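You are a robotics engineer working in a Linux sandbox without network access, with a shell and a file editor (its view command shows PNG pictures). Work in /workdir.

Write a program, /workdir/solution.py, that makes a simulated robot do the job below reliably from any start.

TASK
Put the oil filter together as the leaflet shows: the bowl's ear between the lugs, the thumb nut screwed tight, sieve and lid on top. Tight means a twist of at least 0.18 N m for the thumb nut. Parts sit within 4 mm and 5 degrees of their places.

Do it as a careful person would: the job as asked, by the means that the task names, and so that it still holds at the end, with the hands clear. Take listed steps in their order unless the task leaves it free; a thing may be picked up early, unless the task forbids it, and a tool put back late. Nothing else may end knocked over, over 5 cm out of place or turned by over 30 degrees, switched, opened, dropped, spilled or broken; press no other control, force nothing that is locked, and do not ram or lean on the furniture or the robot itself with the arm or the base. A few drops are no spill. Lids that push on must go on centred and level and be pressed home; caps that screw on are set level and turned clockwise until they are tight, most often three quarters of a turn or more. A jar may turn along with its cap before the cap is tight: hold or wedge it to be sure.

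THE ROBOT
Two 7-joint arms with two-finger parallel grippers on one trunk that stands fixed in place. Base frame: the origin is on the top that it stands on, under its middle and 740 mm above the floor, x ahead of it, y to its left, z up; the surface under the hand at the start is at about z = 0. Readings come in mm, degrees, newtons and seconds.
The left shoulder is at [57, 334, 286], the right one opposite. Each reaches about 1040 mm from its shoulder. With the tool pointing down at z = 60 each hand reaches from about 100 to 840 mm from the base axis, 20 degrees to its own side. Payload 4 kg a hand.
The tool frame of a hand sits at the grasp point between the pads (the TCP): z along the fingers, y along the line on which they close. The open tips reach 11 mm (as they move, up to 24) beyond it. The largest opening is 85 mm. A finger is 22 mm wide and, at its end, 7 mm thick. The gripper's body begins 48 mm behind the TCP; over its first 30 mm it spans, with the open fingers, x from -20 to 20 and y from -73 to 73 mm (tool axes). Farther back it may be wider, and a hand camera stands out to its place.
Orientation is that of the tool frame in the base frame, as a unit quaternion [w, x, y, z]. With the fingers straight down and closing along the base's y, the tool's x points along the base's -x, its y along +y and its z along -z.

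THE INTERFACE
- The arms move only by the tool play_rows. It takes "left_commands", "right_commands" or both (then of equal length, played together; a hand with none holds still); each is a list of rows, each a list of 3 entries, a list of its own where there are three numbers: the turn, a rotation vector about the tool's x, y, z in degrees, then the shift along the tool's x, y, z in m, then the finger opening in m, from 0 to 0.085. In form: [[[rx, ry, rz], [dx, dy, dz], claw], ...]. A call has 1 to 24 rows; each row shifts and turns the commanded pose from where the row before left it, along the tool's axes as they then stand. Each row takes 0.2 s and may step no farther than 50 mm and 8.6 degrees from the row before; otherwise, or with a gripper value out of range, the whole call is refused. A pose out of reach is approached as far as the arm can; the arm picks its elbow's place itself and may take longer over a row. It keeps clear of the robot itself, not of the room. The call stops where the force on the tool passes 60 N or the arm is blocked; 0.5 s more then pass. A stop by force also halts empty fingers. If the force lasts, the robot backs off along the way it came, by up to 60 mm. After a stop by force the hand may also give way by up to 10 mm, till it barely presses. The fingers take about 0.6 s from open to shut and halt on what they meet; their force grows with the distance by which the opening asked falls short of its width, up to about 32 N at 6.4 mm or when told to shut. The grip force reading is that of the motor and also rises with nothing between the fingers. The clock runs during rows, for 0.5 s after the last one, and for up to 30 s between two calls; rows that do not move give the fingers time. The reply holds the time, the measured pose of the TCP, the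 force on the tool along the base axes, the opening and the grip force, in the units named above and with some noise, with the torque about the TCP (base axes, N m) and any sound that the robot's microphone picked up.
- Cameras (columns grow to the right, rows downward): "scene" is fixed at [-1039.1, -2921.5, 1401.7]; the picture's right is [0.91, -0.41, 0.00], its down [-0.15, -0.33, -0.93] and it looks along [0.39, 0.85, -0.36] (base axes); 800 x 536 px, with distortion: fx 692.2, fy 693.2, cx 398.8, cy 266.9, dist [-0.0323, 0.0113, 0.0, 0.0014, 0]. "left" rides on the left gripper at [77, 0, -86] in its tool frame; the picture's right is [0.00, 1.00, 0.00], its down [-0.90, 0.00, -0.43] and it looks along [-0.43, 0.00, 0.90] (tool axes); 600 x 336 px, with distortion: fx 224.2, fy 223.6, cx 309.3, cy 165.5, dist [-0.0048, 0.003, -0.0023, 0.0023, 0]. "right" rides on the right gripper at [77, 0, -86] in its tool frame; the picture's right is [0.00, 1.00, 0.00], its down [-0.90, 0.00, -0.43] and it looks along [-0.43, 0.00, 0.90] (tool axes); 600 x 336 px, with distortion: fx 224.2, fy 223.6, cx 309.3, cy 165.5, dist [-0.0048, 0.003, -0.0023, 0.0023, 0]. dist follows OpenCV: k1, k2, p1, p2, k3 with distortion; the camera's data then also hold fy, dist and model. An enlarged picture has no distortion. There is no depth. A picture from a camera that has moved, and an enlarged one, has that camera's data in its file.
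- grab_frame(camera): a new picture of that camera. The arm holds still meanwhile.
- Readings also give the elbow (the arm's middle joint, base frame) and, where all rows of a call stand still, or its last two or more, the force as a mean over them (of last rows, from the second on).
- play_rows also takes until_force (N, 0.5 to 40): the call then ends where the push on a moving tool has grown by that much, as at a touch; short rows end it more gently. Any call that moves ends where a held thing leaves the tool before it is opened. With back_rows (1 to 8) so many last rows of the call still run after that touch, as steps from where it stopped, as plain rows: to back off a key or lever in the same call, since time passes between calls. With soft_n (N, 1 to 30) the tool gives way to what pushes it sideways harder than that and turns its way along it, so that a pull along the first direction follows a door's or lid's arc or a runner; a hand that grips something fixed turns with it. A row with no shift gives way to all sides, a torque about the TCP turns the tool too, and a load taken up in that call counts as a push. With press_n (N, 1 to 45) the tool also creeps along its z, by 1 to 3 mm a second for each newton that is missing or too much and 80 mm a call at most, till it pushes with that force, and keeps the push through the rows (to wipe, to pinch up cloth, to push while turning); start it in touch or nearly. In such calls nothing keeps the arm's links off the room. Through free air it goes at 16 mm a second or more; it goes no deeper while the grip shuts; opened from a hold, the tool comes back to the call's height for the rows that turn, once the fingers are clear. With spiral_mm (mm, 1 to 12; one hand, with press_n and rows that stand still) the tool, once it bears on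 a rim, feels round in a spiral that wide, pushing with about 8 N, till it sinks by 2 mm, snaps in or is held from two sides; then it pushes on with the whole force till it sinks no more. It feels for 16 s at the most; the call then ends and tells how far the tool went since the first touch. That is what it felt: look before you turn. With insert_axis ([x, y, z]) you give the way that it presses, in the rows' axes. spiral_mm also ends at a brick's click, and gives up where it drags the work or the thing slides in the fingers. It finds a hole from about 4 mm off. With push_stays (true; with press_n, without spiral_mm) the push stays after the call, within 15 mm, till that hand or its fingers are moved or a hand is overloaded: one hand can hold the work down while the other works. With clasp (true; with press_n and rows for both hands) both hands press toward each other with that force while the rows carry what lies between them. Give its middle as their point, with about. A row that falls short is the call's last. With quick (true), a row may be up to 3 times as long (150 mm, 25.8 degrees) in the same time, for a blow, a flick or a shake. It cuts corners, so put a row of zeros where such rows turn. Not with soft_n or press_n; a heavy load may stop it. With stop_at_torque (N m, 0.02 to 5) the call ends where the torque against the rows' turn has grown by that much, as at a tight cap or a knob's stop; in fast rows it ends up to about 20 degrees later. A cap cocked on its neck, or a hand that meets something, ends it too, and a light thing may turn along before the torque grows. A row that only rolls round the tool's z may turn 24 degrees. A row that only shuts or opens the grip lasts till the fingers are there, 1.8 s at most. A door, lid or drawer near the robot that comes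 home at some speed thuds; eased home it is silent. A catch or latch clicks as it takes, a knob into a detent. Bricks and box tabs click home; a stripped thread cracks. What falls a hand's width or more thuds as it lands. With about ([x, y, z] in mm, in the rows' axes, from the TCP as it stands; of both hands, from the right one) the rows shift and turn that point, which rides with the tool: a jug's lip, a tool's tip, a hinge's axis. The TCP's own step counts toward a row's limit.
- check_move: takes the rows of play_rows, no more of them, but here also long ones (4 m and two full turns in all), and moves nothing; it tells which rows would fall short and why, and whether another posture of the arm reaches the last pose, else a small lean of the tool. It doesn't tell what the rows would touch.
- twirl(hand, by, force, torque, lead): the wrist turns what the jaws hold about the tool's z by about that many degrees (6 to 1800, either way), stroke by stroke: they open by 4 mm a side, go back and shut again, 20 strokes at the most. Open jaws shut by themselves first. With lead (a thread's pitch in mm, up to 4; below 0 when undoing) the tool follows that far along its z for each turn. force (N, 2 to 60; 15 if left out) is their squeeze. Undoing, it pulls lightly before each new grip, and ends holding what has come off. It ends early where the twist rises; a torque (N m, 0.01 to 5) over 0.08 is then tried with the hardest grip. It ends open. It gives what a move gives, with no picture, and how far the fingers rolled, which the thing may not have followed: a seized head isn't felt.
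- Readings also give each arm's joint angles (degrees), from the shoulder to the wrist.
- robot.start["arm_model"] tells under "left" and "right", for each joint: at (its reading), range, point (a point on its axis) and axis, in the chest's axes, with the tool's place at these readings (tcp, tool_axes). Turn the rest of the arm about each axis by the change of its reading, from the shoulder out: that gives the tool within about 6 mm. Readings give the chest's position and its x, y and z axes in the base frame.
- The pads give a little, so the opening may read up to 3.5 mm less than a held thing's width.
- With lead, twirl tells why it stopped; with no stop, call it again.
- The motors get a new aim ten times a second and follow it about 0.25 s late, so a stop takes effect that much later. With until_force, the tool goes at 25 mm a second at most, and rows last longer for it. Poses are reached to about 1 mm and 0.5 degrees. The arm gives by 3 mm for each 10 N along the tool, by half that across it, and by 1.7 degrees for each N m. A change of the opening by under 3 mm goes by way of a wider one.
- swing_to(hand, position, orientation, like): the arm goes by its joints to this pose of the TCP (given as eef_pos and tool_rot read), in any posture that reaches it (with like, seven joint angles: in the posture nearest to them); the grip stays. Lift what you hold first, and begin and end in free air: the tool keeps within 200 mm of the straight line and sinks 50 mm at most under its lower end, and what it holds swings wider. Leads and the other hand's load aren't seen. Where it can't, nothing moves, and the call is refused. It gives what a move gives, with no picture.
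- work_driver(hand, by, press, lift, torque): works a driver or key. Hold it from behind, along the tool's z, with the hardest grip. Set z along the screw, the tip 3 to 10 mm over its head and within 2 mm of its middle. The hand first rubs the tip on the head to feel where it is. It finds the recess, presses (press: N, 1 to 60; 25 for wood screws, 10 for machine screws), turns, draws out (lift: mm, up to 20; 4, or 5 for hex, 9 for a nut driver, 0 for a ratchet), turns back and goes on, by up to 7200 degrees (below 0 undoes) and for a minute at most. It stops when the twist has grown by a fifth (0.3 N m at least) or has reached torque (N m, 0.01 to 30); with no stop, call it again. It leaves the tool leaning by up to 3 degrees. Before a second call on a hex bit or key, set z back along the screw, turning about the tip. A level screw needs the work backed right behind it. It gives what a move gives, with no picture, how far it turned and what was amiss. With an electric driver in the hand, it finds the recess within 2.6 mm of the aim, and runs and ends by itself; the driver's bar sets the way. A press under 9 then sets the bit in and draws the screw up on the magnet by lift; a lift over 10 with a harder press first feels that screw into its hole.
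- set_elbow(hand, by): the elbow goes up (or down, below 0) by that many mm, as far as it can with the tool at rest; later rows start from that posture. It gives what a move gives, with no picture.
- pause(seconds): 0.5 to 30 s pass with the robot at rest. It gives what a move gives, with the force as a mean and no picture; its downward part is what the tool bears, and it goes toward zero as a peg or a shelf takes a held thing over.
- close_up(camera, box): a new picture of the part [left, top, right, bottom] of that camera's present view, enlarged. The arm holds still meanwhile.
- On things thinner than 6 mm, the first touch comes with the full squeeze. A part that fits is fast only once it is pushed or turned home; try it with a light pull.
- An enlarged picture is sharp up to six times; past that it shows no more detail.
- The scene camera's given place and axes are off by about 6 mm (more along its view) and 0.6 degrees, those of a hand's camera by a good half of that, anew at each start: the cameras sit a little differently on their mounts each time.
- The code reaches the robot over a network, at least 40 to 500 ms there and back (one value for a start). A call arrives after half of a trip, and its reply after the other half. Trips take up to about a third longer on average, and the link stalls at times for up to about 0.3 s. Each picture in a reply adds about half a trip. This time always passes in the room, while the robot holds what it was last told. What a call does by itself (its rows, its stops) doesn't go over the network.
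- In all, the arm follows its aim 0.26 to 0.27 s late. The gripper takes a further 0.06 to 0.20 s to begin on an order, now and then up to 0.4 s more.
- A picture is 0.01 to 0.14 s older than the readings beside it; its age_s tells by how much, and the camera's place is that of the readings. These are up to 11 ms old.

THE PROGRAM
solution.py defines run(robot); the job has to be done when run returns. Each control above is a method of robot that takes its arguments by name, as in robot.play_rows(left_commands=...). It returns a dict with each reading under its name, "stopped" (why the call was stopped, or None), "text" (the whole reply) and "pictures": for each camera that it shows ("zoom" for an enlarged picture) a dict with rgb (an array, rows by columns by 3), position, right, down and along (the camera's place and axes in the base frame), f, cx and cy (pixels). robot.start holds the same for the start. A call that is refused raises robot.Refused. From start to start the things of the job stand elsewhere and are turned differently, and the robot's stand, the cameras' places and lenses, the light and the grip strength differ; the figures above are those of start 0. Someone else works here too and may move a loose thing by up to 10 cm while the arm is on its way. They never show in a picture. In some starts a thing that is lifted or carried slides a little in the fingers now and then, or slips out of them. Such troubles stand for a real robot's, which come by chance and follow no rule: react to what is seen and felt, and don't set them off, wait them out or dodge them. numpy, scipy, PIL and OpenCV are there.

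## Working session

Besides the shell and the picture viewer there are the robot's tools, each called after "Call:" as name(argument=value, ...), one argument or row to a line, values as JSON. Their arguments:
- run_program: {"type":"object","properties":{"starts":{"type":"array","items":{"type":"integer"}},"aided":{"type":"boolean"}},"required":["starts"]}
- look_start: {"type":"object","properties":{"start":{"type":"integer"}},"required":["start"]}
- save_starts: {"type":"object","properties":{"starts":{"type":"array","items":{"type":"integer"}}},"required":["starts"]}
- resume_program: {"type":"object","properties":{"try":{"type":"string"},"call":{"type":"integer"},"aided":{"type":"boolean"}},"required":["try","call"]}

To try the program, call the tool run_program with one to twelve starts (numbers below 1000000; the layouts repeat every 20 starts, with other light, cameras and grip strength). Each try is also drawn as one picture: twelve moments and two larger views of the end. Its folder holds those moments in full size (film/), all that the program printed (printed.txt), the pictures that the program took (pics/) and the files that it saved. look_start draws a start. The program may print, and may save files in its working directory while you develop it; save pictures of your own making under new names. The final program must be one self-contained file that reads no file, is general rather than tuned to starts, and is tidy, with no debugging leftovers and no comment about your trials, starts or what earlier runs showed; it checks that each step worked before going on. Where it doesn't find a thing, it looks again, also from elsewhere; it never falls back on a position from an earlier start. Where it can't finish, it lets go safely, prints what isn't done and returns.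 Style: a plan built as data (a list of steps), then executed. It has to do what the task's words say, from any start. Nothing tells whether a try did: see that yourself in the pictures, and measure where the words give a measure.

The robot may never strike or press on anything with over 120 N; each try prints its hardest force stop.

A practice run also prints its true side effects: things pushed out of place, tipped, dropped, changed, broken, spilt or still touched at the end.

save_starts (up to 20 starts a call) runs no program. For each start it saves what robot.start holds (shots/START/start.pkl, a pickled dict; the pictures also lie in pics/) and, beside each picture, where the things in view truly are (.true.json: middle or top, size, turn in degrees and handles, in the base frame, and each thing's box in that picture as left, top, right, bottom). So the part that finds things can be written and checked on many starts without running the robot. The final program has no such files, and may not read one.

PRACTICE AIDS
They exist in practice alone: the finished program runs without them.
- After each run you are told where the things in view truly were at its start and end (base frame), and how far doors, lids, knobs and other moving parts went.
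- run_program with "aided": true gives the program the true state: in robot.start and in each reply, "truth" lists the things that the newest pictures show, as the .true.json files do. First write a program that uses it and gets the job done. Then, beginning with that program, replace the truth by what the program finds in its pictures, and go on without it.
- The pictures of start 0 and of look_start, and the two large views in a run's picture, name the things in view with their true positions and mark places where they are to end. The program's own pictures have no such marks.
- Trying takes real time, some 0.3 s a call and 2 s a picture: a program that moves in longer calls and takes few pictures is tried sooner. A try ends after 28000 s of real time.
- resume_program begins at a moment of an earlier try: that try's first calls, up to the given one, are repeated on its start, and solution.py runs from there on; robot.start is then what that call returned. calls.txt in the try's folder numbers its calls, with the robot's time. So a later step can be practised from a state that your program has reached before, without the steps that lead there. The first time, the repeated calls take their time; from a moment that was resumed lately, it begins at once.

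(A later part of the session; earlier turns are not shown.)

View /workdir/v/a.png

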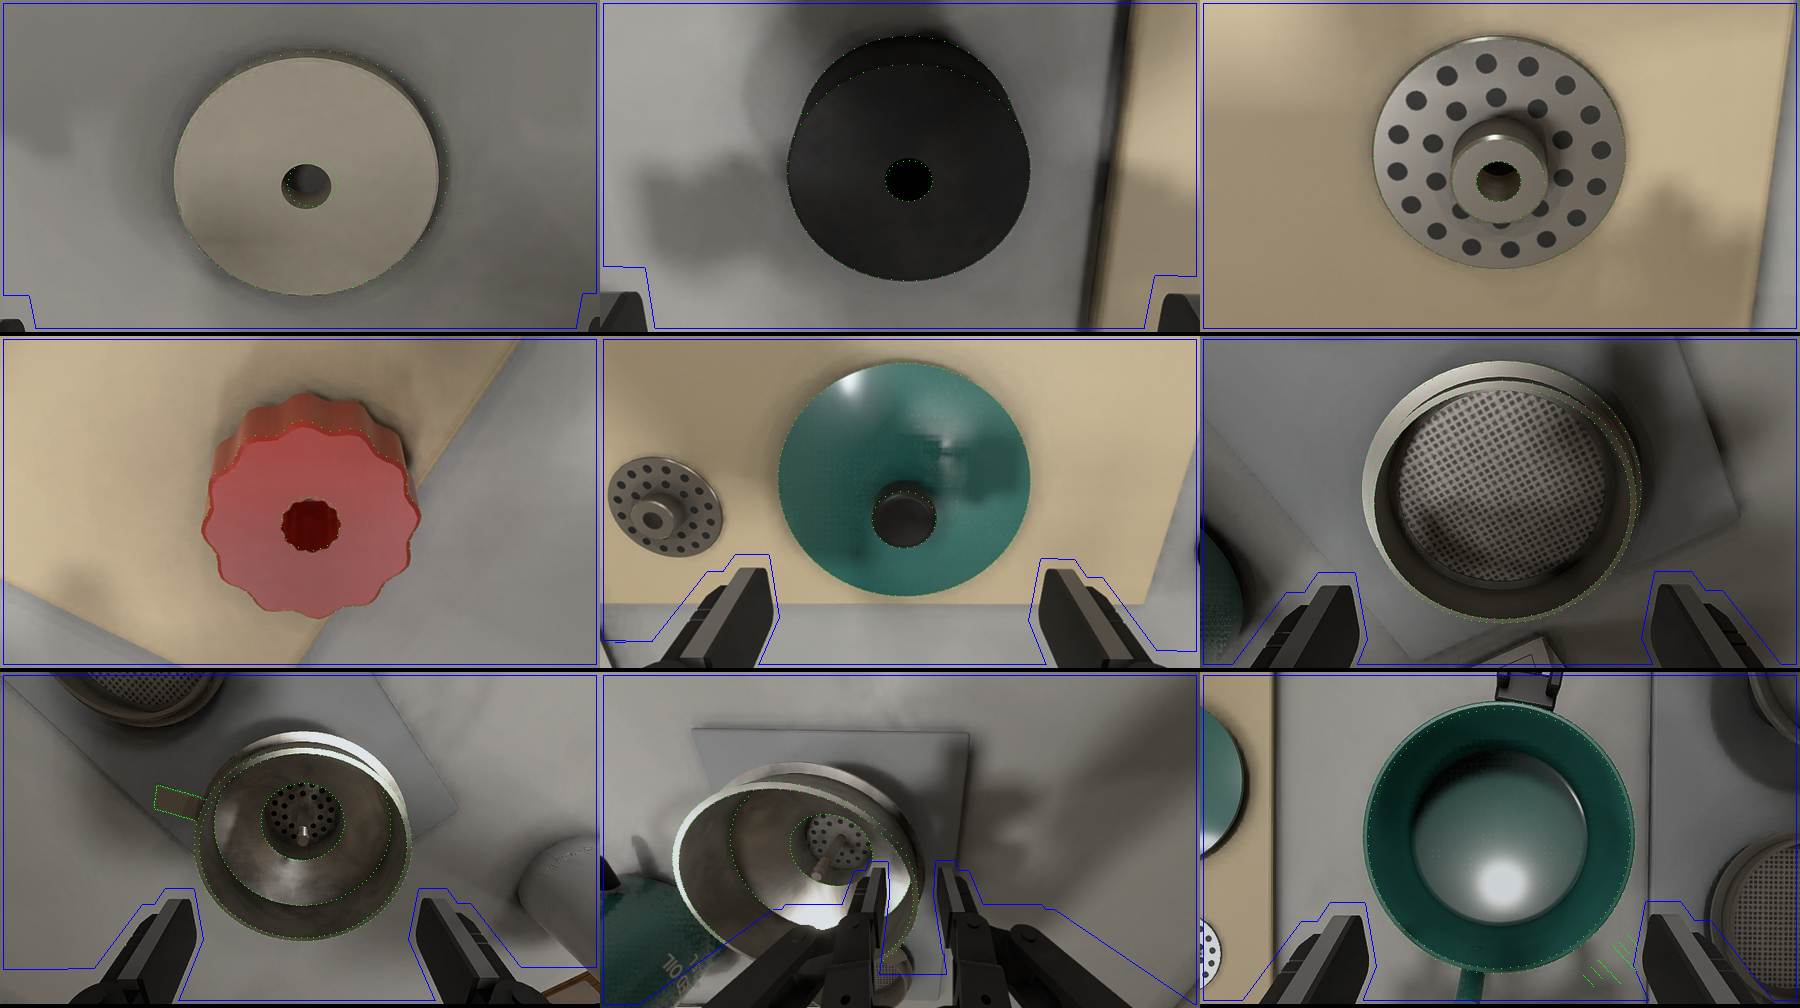

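```bash
cd /workdir && ls -la . src runs shots | head -120 && cat src/a_base.py src/b_parts.py
```

```text
.:
total 108
drwxr-xr-x  8 agent agent 4096 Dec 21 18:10 .
drwxr-xr-x 22 root  root  4096 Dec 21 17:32 ..
-rw-r--r--  1 agent agent  821 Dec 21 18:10 dev.py
-rw-r--r--  1 agent agent 1381 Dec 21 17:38 e1.py
-rw-r--r--  1 agent agent 1728 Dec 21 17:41 e2.py
-rw-r--r--  1 agent agent 1562 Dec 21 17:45 e3.py
-rw-r--r--  1 agent agent 1214 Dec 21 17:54 e4.py
-rw-r--r--  1 agent agent 1063 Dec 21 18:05 e5.py
-rw-r--r--  1 agent agent  857 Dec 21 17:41 geo.py
-rw-r--r--  1 agent agent 2428 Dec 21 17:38 lib0.py
-rw-r--r--  1 agent agent 2899 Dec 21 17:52 lib1.py
-rw-r--r--  1 agent agent  788 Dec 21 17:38 mont.py
drwxr-xr-x  2 agent agent 4096 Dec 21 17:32 pics
drwxr-xr-x  8 agent agent 4096 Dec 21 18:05 runs
drwxr-xr-x 22 agent agent 4096 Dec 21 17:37 shots
-rw-r--r--  1 agent agent 7548 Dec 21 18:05 solution.py
drwxr-xr-x  2 agent agent 4096 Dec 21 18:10 src
drwxr-xr-x  3 agent agent 4096 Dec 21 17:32 start0
-rw-r--r--  1 agent agent 1770 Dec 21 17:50 t_cal.py
-rw-r--r--  1 agent agent 1362 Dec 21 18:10 t_fit.py
-rw-r--r--  1 agent agent  833 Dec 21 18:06 t_m.py
-rw-r--r--  1 agent agent 1093 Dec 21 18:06 t_m1.py
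-rw-r--r--  1 agent agent 2256 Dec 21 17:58 t_rz.py
-rw-r--r--  1 agent agent  526 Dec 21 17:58 t_step.py
-rw-r--r--  1 agent agent  480 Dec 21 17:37 tab.py
drwxr-xr-x  2 agent agent 4096 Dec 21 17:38 v

runs:
total 32
drwxr-xr-x 8 agent agent 4096 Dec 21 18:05 .
drwxr-xr-x 8 agent agent 4096 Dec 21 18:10 ..
drwxr-xr-x 4 agent agent 4096 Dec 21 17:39 002_start0
drwxr-xr-x 4 agent agent 4096 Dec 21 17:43 003_start0
drwxr-xr-x 4 agent agent 4096 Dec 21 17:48 004_start0
drwxr-xr-x 4 agent agent 4096 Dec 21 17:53 005_start0
drwxr-xr-x 4 agent agent 4096 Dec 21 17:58 006_start0
drwxr-xr-x 4 agent agent 4096 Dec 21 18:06 007_start0

shots:
total 88
drwxr-xr-x 22 agent agent 4096 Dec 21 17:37 .
drwxr-xr-x  8 agent agent 4096 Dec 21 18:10 ..
drwxr-xr-x  3 agent agent 4096 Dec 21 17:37 0
drwxr-xr-x  3 agent agent 4096 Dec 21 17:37 1
drwxr-xr-x  3 agent agent 4096 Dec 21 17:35 10
drwxr-xr-x  3 agent agent 4096 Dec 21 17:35 11
drwxr-xr-x  3 agent agent 4096 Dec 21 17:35 12
drwxr-xr-x  3 agent agent 4096 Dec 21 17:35 13
drwxr-xr-x  3 agent agent 4096 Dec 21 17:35 14
drwxr-xr-x  3 agent agent 4096 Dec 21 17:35 15
drwxr-xr-x  3 agent agent 4096 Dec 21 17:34 16
drwxr-xr-x  3 agent agent 4096 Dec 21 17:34 17
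drwxr-xr-x  3 agent agent 4096 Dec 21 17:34 18
drwxr-xr-x  3 agent agent 4096 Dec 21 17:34 19
drwxr-xr-x  3 agent agent 4096 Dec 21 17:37 2
drwxr-xr-x  3 agent agent 4096 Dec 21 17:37 3
drwxr-xr-x  3 agent agent 4096 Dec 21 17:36 4
drwxr-xr-x  3 agent agent 4096 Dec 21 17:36 5
drwxr-xr-x  3 agent agent 4096 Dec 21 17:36 6
drwxr-xr-x  3 agent agent 4096 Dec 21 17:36 7
drwxr-xr-x  3 agent agent 4096 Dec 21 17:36 8
drwxr-xr-x  3 agent agent 4096 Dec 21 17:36 9

src:
total 32
drwxr-xr-x 2 agent agent 4096 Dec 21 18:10 .
drwxr-xr-x 8 agent agent 4096 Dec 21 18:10 ..
-rw-r--r-- 1 agent agent 2799 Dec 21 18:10 a_base.py
-rw-r--r-- 1 agent agent 3028 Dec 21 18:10 b_parts.py
-rw-r--r-- 1 agent agent 2314 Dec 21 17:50 b_view.py
-rw-r--r-- 1 agent agent 9539 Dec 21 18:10 c_view.py
"""Assemble the oil filter as its leaflet shows.

Lengths are in mm, angles in degrees, forces in N, all in the base frame.
A part's own frame has its origin in the middle of its underside, z along its
axis and x toward its ear or handle.
"""
from dataclasses import dataclass

import cv2
import numpy as np
from scipy.optimize import least_squares
from scipy.spatial.transform import Rotation

# ------------------------------------------------------------------ geometry

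UP = np.array([0.0, 0.0, 1.0])


def turn(vector):
    """Rotation matrix of a rotation vector."""
    return cv2.Rodrigues(np.radians(np.asarray(vector, float)))[0]


def turn_vector(matrix):
    return Rotation.from_matrix(matrix).as_rotvec(degrees=True)


def unit(vector):
    return np.asarray(vector, float) / max(np.linalg.norm(vector), 1e-12)


def angle_between(a, b):
    return np.degrees(np.arctan2(np.linalg.norm(np.cross(a, b)), np.dot(a, b)))


def angle_about(axis, a, b):
    return np.degrees(np.arctan2(np.dot(axis, np.cross(a, b)), np.dot(a, b)))


def align(a, b):
    """The shortest rotation that takes direction a to direction b."""
    return turn(unit(np.cross(a, b)) * angle_between(a, b))


def level(degrees):
    """The horizontal direction with this bearing."""
    return np.array([np.cos(np.radians(degrees)), np.sin(np.radians(degrees)), 0.0])


def bearing(vector):
    return np.degrees(np.arctan2(vector[1], vector[0]))


def wrap(degrees):
    return (degrees + 180.0) % 360.0 - 180.0


def gap(a, b):
    """Horizontal distance."""
    return float(np.hypot(a[0] - b[0], a[1] - b[1]))


class Pose:
    def __init__(self, at, axes=None):
        self.at = np.array(at, float)
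        self.axes = np.eye(3) if axes is None else axes

    def __matmul__(self, other):
        return Pose(self.place(other.at), self.axes @ other.axes)

    def place(self, points):
        return np.asarray(points, float) @ self.axes.T + self.at

    def local(self, points):
        return (np.asarray(points, float) - self.at) @ self.axes

    def inverse(self):
        return Pose(-self.at @ self.axes, self.axes.T)

    def shifted(self, shift):
        return Pose(self.at + shift, self.axes)

    def raised(self, height):
        return self.shifted(UP * height)

    def spun(self, degrees):
        return Pose(self.at, self.axes @ turn([0, 0, degrees]))

    @property
    def axis(self):
        return self.axes[:, 2]

    @property
    def tilt(self):
        return angle_between(self.axis, UP)

    @property
    def spin(self):
        return bearing(self.axes[:, 0])


def hanging(heading, lean=0.0):
    """Tool axes: fingers down, camera toward `heading`, the tips leant toward the camera's side."""
    return turn([0, 0, heading]) @ np.diag([1.0, -1.0, -1.0]) @ turn([0, lean, 0])


# --------------------------------------------------------------------- parts

def ring(radius, z, gate=(0, 0, 0), flutes=0.0):
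    """Edge samples of a circle: point, tangent and gate.

    A gate (side, radius, z) hides a sample unless its line of sight passes
    inside (side -1) or outside (side 1) that circle.
    """
    count = 72 if flutes else int(np.clip(2 * radius, 24, 96))
    angle = np.linspace(0, 2 * np.pi, count, endpoint=False)
    reach = radius + flutes * np.cos(12 * angle)
    points = np.stack([reach * np.cos(angle), reach * np.sin(angle), np.full(count, z)], 1)
    along = np.roll(points, -1, 0) - np.roll(points, 1, 0)
    return np.hstack([points, along / np.linalg.norm(along, axis=1)[:, None], np.tile(gate, (count, 1))])


def lines(gate, *segments):
    """Edge samples of straight segments and of their mirror images in y."""
    rows = []
    for start, end in np.array(segments, float):
        count = int(np.linalg.norm(end - start)) + 1
        for mirror in ([1, 1, 1], [1, -1, 1]):
            rows.append(np.hstack([np.linspace(start, end, count) * mirror,
                                   np.tile(unit(end - start) * mirror, (count, 1)), np.tile(gate, (count, 1))]))
    return np.vstack(rows)


@dataclass(frozen=True, eq=False)
class Part:
    name: str
    radius: float
    height: float
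    edges: tuple             # rings that show from above, the most telling first
    grip_width: float = 0.0  # what the fingers close on
    grip_z: float = 0.0      # height of the fingertips over the underside
    grip_radius: float = 0.0  # above 0: held by its wall, this far from the axis
    marker: object = None    # edges of the ear or handle, which tell how it is turned


POT = Part("oil pot", 66, 100, (ring(66, 100), ring(63, 100)),
           marker=lines((1, 64, 100), [(72, 14.5, 111), (80, 14.5, 111)], [(72, 8.9, 111), (80, 8.9, 111)],
                        [(84, 5.5, 90), (103, 5.5, 90)]))
BOWL = Part("strainer bowl", 66, 82,
            (ring(59, 82), ring(61.9, 82), ring(59, 47.5, (-1, 58, 82)), ring(30, 30, (-1, 58, 82))),
            grip_width=3, grip_z=64, grip_radius=60.5,
            marker=lines((1, 63, 82), [(68, 8, 57), (93, 8, 57)], [(94, 1, 57), (94, 7, 57)]))
FELT = Part("felt disc", 28.4, 8, (ring(28.4, 7.6), ring(5.25, 8.2)), grip_width=57, grip_z=1.5)
CARTRIDGE = Part("charcoal cartridge", 27.5, 22, (ring(27.5, 21.8), ring(5.25, 22.2), ring(27.5, 0.8, (1, 28.5, 22))),
                 grip_width=55, grip_z=9)
PLATE = Part("pressure plate", 28.3, 13, (ring(28.3, 1.6, (1, 11, 13)), ring(4.75, 12.7), ring(9.8, 12.7)),
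             grip_width=20, grip_z=3.5)
NUT = Part("thumb nut", 16, 18, (ring(15.25, 18.2, flutes=0.72), ring(4.25, 18.2)), grip_width=31, grip_z=4)
SIEVE = Part("crumb sieve", 63.5, 26, (ring(55.5, 26), ring(58, 26), ring(63.5, 14.3, (1, 59, 26))),
             grip_width=3, grip_z=15.5, grip_radius=56.5)
LID = Part("oil pot lid", 60, 37, (ring(60.1, 9.7, (1, 15, 36)), ring(13.4, 35.8)), grip_width=27, grip_z=24)
```

```bash
cd /workdir && cat src/c_view.py dev.py t_fit.py lib1.py mont.py tab.py
```

```text
# -------------------------------------------------------------------- vision

CAMERA_ON_TOOL = Pose([77, 0, -86], turn([0, -25.5, 0]) @ turn([0, 0, 90]))


def tip_reach(opening):
    """How far the fingertips stand beyond the TCP at this opening."""
    return float(np.interp(opening, [0, 20, 30, 42, 55, 70, 85], [24.2, 24.2, 23.6, 22.3, 20.0, 16.2, 10.9]))


def box_corners(xs, ys, zs):
    return np.array([(x, y, z) for x in xs for y in ys for z in zs], float)


class View:
    """A hand camera's picture. `mount` (shift and turn) corrects the camera's given pose."""

    def __init__(self, picture, mount, opening):
        self.rgb = np.ascontiguousarray(picture["rgb"], np.uint8)
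        self.lab = cv2.cvtColor(self.rgb.astype(np.float32) / 255, cv2.COLOR_RGB2Lab)
        self.smooth = cv2.GaussianBlur(self.lab, (0, 0), 0.7)
        self.focal = np.array([picture["f"], picture.get("fy", picture["f"])], float)
        self.centre = np.array([picture["cx"], picture["cy"]], float)
        self.dist = np.array(picture.get("dist", np.zeros(5)), float)
        axes = np.array([picture[name] for name in ("right", "down", "along")], float).T
        self.given = Pose(picture["position"], Rotation.from_matrix(axes).as_matrix())
        self.tool = self.given @ CAMERA_ON_TOOL.inverse()
        self.remount(mount)
        self.free = np.zeros(self.rgb.shape[:2], np.uint8)
        self.free[3:-3, 3:-3] = 1
        self.hide_fingers(opening)
        self.layers = {}

    def remount(self, mount):
        self.camera = self.given @ Pose(mount[:3], turn(mount[3:]))

    def project(self, points):
        local = self.camera.local(points)
        depth = np.maximum(local[..., 2], 1.0)
        x, y = np.clip(local[..., 0] / depth, -4, 4), np.clip(local[..., 1] / depth, -4, 4)
        if self.dist.any():
            k1, k2, p1, p2, k3 = self.dist
            r2 = np.minimum(x * x + y * y, 4.0)
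            gain = 1 + r2 * (k1 + r2 * (k2 + r2 * k3))
            x, y = (x * gain + 2 * p1 * x * y + p2 * (r2 + 2 * x * x),
                    y * gain + 2 * p2 * x * y + p1 * (r2 + 2 * y * y))
        return np.stack([x, y], -1) * self.focal + self.centre

    def scale(self, point):
        """Pixels for each mm at this point."""
        return self.focal[0] / max(self.camera.local(point)[2], 20.0)

    @staticmethod
    def read(image, pixels):
        pixels = np.asarray(pixels, np.float32)
        grid = pixels if pixels.ndim == 3 else pixels.reshape(1, -1, 2)
        return cv2.remap(image, grid, None, cv2.INTER_LINEAR).reshape(pixels.shape[:-1] + image.shape[2:])

    def sees(self, pixels):
        return self.read(self.free, pixels) > 0

    def hide(self, points):
        """Mask what lies behind the convex body with these corners."""
        cv2.fillConvexPoly(self.free, cv2.convexHull(np.round(self.project(points)).astype(np.int32)), 0)

    def hide_fingers(self, opening):
        tip, half = tip_reach(opening), opening / 2
        for side in (-1, 1):
            for x, ys, zs in ((12, (half - 1, half + 9), (tip + 1, tip - 39)),
                              (9, (half, half + 16), (tip - 4, tip - 42)),
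                              (16, (half, half + 36), (tip - 39, tip - 56))):
                self.hide(self.tool.place(box_corners((-x, x), side * np.array(ys), zs)))
            links = np.vstack([box_corners((-20, 20), (side * (half + 1), side * (half + 36)), [tip - 46]),
                               box_corners((-20, 20), (side * 5, side * 75), [-75])])
            self.hide(self.tool.place(links))
        self.hide(self.tool.place(box_corners((-21, 21), (-24, 24), (-47, -75))))

    def directions(self, blur):
        """Edge strength (0 to 1) times the cosine and sine of twice the edge's direction."""
        if not self.layers:
            self.layers[0] = edge_directions(self.smooth, 0.8) * self.free[..., None]
        if blur not in self.layers:
            self.layers[blur] = cv2.GaussianBlur(self.layers[0], (0, 0), blur)
        return self.layers[blur]


def edge_directions(lab, faint):
    gx = cv2.Scharr(lab, cv2.CV_32F, 1, 0) / 32
    gy = cv2.Scharr(lab, cv2.CV_32F, 0, 1) / 32
    power = cv2.dilate((gx * gx + gy * gy).sum(2), np.ones((3, 3), np.uint8)) + faint ** 2
    return np.dstack([(gx * gx - gy * gy).sum(2) / power, (2 * gx * gy).sum(2) / power])


def unhidden(view, edges, pose):
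    """Which edge samples the part itself leaves in sight."""
    eye = pose.local(view.camera.at)
    points, side, radius, z = edges[:, :3], edges[:, 6], edges[:, 7], edges[:, 8]
    share = (z - points[:, 2]) / np.maximum(eye[2] - points[:, 2], 1.0)
    crossing = points[:, :2] + share[:, None] * (eye[:2] - points[:, :2])
    return side * (np.linalg.norm(crossing, axis=1) - radius) >= 0


def edge_scores(view, edges, at, axes, blur):
    """How well each of many poses lays the edges on the picture's edges."""
    points = at[:, None] + edges[:, :3] @ axes.transpose(0, 2, 1)
    pixels = view.project(points)
    along = view.project(points + edges[:, 3:6] @ axes.transpose(0, 2, 1)) - pixels
    dx, dy = along[..., 0], along[..., 1]
    found = view.read(view.directions(blur), pixels)
    return ((found[..., 0] * (dy * dy - dx * dx) - found[..., 1] * 2 * dx * dy) / (dx * dx + dy * dy + 1e-9)).mean(1)


def trace(view, edges, pose, reach):
    """The picture's nearest edge, within `reach` pixels, for each sample in sight."""
    pixels = view.project(pose.place(edges[:, :3]))
    along = view.project(pose.place(edges[:, :3] + edges[:, 3:6])) - pixels
    along /= np.linalg.norm(along, axis=1)[:, None] + 1e-9
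    normal = along[:, ::-1] * [-1, 1]
    steps = np.arange(-reach - 0.75, reach + 0.76, 0.25)
    line = pixels[:, None] + steps[None, :, None] * normal[:, None]
    profile = sum(view.read(view.smooth, line + k * along[:, None]) for k in (-1.5, 0, 1.5)) / 3
    slope = np.linalg.norm(profile[:, 4:] - profile[:, :-4], axis=2)
    offsets = steps[3:-3]
    peak = (slope[:, 1:-1] >= slope[:, :-2]) & (slope[:, 1:-1] > slope[:, 2:])
    best = np.argmax(peak * np.sqrt(slope[:, 1:-1]) * (1 - 0.6 * (offsets / (reach + 0.1)) ** 2), 1)
    row = np.arange(len(edges))
    before, top, after = slope[row, best], slope[row, best + 1], slope[row, best + 2]
    offset = offsets[best] + 0.125 * np.clip((after - before) / np.maximum(2 * top - before - after, 1e-6), -1, 1)
    in_sight = view.sees(pixels) & unhidden(view, edges, pose)
    return pixels + offset[:, None] * normal, normal, in_sight, in_sight & peak[row, best] & (top > 1.0)


@dataclass
class Fit:
    pose: Pose
    support: float  # share of the edges in sight that the picture confirms
    seen: float     # share of the edges in sight


def fit_edges(view, edges, guess, spread, frame=np.eye(3)):
    """Fit a part's pose. `spread` holds the doubt in the guess: three shifts and three turns in `frame`."""
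    spread = np.array(spread, float)
    free = spread > 0
    pivot = guess.place([0, 0, edges[:, 2].max()])
    scale = view.scale(pivot)

    def posed(changes):
        full = np.zeros((len(changes), 6))
        full[:, free] = changes * spread[free]
        spins = Rotation.from_rotvec(full[:, 3:] @ frame.T, degrees=True).as_matrix()
        return pivot + full[:, :3] @ frame.T + spins @ (guess.at - pivot), spins @ guess.axes

    def pose_of(change):
        at, axes = posed(change[None])
        return Pose(at[0], axes[0])

    # A random search that narrows down on the best poses, on ever sharper edges.
    random = np.random.default_rng(0)
    sparse = edges[unhidden(view, edges, guess)][::1 + len(edges) // 200]
    if len(sparse) < 8:
        return Fit(guess, 0.0, 0.0)
    changes = random.normal(size=(3000, free.sum()))
    for blur in (1.5, 1.2, 0.9, 0.7, 0.5, 0.4, 0.3, 0.3, 0.2, 0.2):
        scores = edge_scores(view, sparse, *posed(changes), max(round(blur * scale * 2) / 2, 0.5))
        best = changes[np.argsort(-scores * (1 - 0.01 * (changes ** 2).sum(1)))[:40]]
        parents = best[random.integers(40, size=(3, 700))]
        changes = np.vstack([best, parents[0] + 0.5 * (parents[1] - parents[2])
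                             + random.normal(size=parents[0].shape) * 0.03])
    change = best[0]

    # Least squares on the traced edge points.
    for reach in (1.2, 0.8, 0.6):
        found, normal, in_sight, hit = trace(view, edges, pose_of(change), max(reach * scale, 1.5))

        def misses(change):
            return ((view.project(pose_of(change).place(edges[:, :3])) - found) * normal).sum(1)

        change = least_squares(lambda c: np.r_[misses(c)[hit], 0.3 * c], change, loss="cauchy",
                               f_scale=max(0.15 * scale, 0.35), diff_step=None, max_nfev=15).x
    confirmed = hit & (np.abs(misses(change)) < max(0.35 * scale, 0.7))
    return Fit(pose_of(change), confirmed.sum() / max(in_sight.sum(), 1), in_sight.mean())


def fit_part(view, part, guess, spread, frame=np.eye(3)):
    return fit_edges(view, np.vstack(part.edges), guess, spread, frame)


def fit_spin(view, part, pose, within=180.0):
    """Turn the pose about its axis till the ear or handle lies on the picture's."""
    spins = np.arange(-within, within, 0.2)
    poses = [pose.spun(spin) for spin in spins]
    scores = edge_scores(view, part.marker, np.array([p.at for p in poses]), np.array([p.axes for p in poses]),
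                         max(round(view.scale(pose.at) * 0.8) / 2, 0.5))
    best = poses[int(np.argmax(scores))]
    return fit_edges(view, part.marker, best, [0, 0, 0, 0, 0, 0.3], best.axes)


import pickle,time,glob,sys,json
for f in ('a_base','b_parts','c_view'): exec(open(f'/workdir/src/{f}.py').read())
from mont import mont
MR=np.array([-0.02,0.35,-4.22,0.16,-0.19,-0.84]); ML=np.array([-1.2,-2.13,0.76,0.21,0.04,0.17])
def V(f,m,w=85):
    p=pickle.load(open('runs/'+f+'.pkl','rb')); return View(p,m,p.get('width',w))
def draw(v,edges,pose,im=None,col=(0,255,0)):
    if im is None:
        im=v.rgb[...,::-1].copy(); cs,_=cv2.findContours(v.free,cv2.RETR_LIST,cv2.CHAIN_APPROX_SIMPLE); cv2.drawContours(im,cs,-1,(255,0,0),1)
    px=v.project(pose.place(edges[:,:3])); ok=unhidden(v,edges,pose)&v.sees(px)
    for u,w in px[ok]: im[int(round(w)),int(round(u))]=col
    return im
def show(f): return f'{f.pose.at.round(2)} tilt {f.pose.tilt:.1f} spin {f.pose.spin:.2f} sup {f.support:.2f} seen {f.seen:.2f}'
exec(open('dev.py').read())
sets={FELT:([V(f'006_start0/felt{k}',ML) for k in range(3)]+[V('002_start0/felt',MR)],[244,-224,0]),
CARTRIDGE:([V(f'006_start0/cart{k}',MR) for k in range(3)]+[V('002_start0/cart',MR)],[154,59,0]),
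PLATE:([V('002_start0/plate',MR),V('004_start0/cal3_z',MR),V('002_start0/pot_z',ML)],[467,36,8]),
NUT:([V(f'006_start0/nut{k}',MR) for k in range(3)]+[V('002_start0/nut',MR)],[508.5,-118,8]),
LID:([V(f'006_start0/lid{k}',MR) for k in range(3)],[345.6,23.8,8]),
SIEVE:([V(f'006_start0/sieve{k}',ML) for k in range(3)]+[V('002_start0/sieve_z',ML)],[443.5,470,8]),
BOWL:([V(f'006_start0/bowl{k}',ML) for k in range(3)]+[V('002_start0/bowl_z',ML),V('002_start0/bowl_s',ML),V('003_start0/bowl_pre',ML,30)],[276.5,472.5,8]),
POT:([V(f'004_start0/cal{k}_z',ML) for k in range(6,12)]+[V('002_start0/pot_z',ML)],[385,262,0])}
ims=[]
for part,(Vs,c) in sets.items():
    for k,v in enumerate(Vs):
        t=time.time(); f=fit_part(v,part,Pose(np.array(c)+[5,-4,3]),[6,6,4,8,8,10 if part is NUT else 0]); s=show(f)
        im=draw(v,np.vstack(part.edges),f.pose)
        if part.marker is not None: g=fit_spin(v,part,f.pose); s+=f' | {g.pose.spin:.2f} {g.support:.2f} {g.seen:.2f}'; draw(v,part.marker,g.pose,im)
        print(part.name,k,s,round(time.time()-t,2))
        if k==0 or (part is BOWL and k==5): ims.append(im)
mont(ims,3,'v/a.png')
import pickle
def quat_R(q): return Rotation.from_quat([q[1],q[2],q[3],q[0]]).as_matrix()
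def tool(head,lean=0): return turn([0,0,head-180])@turn([0,lean,0])@DOWN
CAM=np.array([77,0,-86.]); ALONG=np.array([-0.43,0,0.903])
class Arm:
    def __init__(s,robot,h,state):
        s.r=robot; s.h=h; s.st=state; s.g=85; s.base=np.array([60,330 if h=='left' else -330,0.]); s.sync()
    def get(s,k): return s.st[s.h+'_'+k]
    def pose(s): return np.array(s.get('eef_pos'),float),quat_R(s.get('tool_rot'))
    def sync(s): s.p,s.R=s.pose()
    def call(s,name,**k):
        o=getattr(s.r,name)(**k); s.st.update(o); return o
    def play(s,poses,**k):
        for i in range(0,len(poses),24):
            rows=[]
            for p,R in poses[i:i+24]:
                rows.append([turn_vector(s.R.T@R).tolist(),(s.R.T@(p-s.p)/1000).tolist(),s.g/1000]); s.p,s.R=p,R
            o=s.call('play_rows',**{s.h+'_commands':rows},**k)
            if o['stopped']: print('  STOP',o['stopped'][:90]); s.sync(); break
        return o
    def go(s,p,R=None,g=None,step=45,quiet=False,**k):
        p=np.array(p,float); R=s.R if R is None else R
        if g is not None: s.g=g
        def parts(p,R):
            T=align(-UP,R[:,2]); h=bearing((T.T@R)[:,0]); az=bearing(p-s.base)
            h=az+wrap(h-az); return h,turn_vector(tool(h).T@R)
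        h0,t0=parts(s.p,s.R); h1,t1=parts(p,R)
        n=max(1,int(np.ceil(np.linalg.norm(p-s.p)/step)),int(np.ceil(np.hypot(h1-h0,np.linalg.norm(t1-t0))/8)))
        o=s.play([(s.p+(p-s.p)*u,tool(h0+(h1-h0)*u)@turn(t0+(t1-t0)*u)) for u in np.arange(1,n+1)/n],**k)
        p1,R1=s.pose()
        if not quiet: print('go',s.h,p.round(1),'err',(p1-p).round(1),turn_vector(R1@R.T).round(1),'t',o['t'],'F',s.get('wrist_force'),'J',np.round(s.get('joint angles')).astype(int))
        return o
    def grip(s,g):
        s.g=g; o=s.play([(s.p,s.R)]); print('grip',g,s.get('width'),s.get('gripper_force'),s.get('wrist_force'))
    def look(s,target,dist,head,pitch=0):
        R=tool(head,25.5-pitch); return s.go(np.array(target,float)-R@(CAM+ALONG*dist),R)
    def shot(s,name,target=None,rad=None):
        box=None
        if target is not None:
            p,R=s.pose(); l=R.T@(np.array(target,float)-p)-CAM; z=l@ALONG
            u=309.3+224*l[1]/z; v=165.5+224*(l@[-0.903,0,-0.43])/z; w=max(224*rad/z,28)
            box=[int(max(0,u-w)),int(max(0,v-w)),int(min(600,u+w)),int(min(336,v+w))]
        o=s.call('grab_frame',camera=s.h) if box is None else s.call('close_up',camera=s.h,box=box)
        pic=dict(o['pictures']['zoom' if box else s.h]); pic['tcp'],pic['R']=s.pose(); pic['width']=s.get('width'); pic['hand']=s.h; pic['truth']=o.get('truth')
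        pickle.dump(pic,open(name+'.pkl','wb'))
        return pic
    def elbow(s):
        o=s.call('set_elbow',hand=s.h,by=300); print('elbow',o['t'],o['stopped'],s.get('joint angles'),s.get('elbow'),s.pose()[0]-s.p)
import sys,cv2,numpy as np
def mont(files,cols,out,scale=1.0,label=True):
    ims=[]
    for f in files:
        im=cv2.imread(f) if isinstance(f,str) else f.copy()
        if scale!=1: im=cv2.resize(im,None,fx=scale,fy=scale,interpolation=cv2.INTER_CUBIC if scale>1 else cv2.INTER_AREA)
        if label and isinstance(f,str): cv2.putText(im,'/'.join(f.split('/')[-3:]),(3,12),0,0.4,(0,255,255),1)
        ims.append(im)
    h=max(i.shape[0] for i in ims); w=max(i.shape[1] for i in ims)
    rows=(len(ims)+cols-1)//cols
    M=np.zeros((rows*h,cols*w,3),np.uint8)
    for k,i in enumerate(ims): M[(k//cols)*h:(k//cols)*h+i.shape[0],(k%cols)*w:(k%cols)*w+i.shape[1]]=i
    cv2.imwrite(out,M)
if __name__=='__main__':
    mont(sys.argv[4:],int(sys.argv[2]),sys.argv[1],float(sys.argv[3]))
import json,pickle,glob
for s in range(20):
    T={}
    for c in ['scene','left','right']:
        for t in json.load(open(f'shots/{s}/pics/000_{c}.true.json'))['things']: T[t['name']]=t
    d=pickle.load(open(f'shots/{s}/start.pkl','rb'))
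    print('---',s,d['left_eef_pos'],d['right_eef_pos'],d['chest position'],d['chest axes'][0], d['pictures']['scene']['position'])
    for n,t in T.items(): print('   ',n.ljust(20),t['centre'],t['size'],t['yaw'],t['tilt'],t['foot_top_z'])
```

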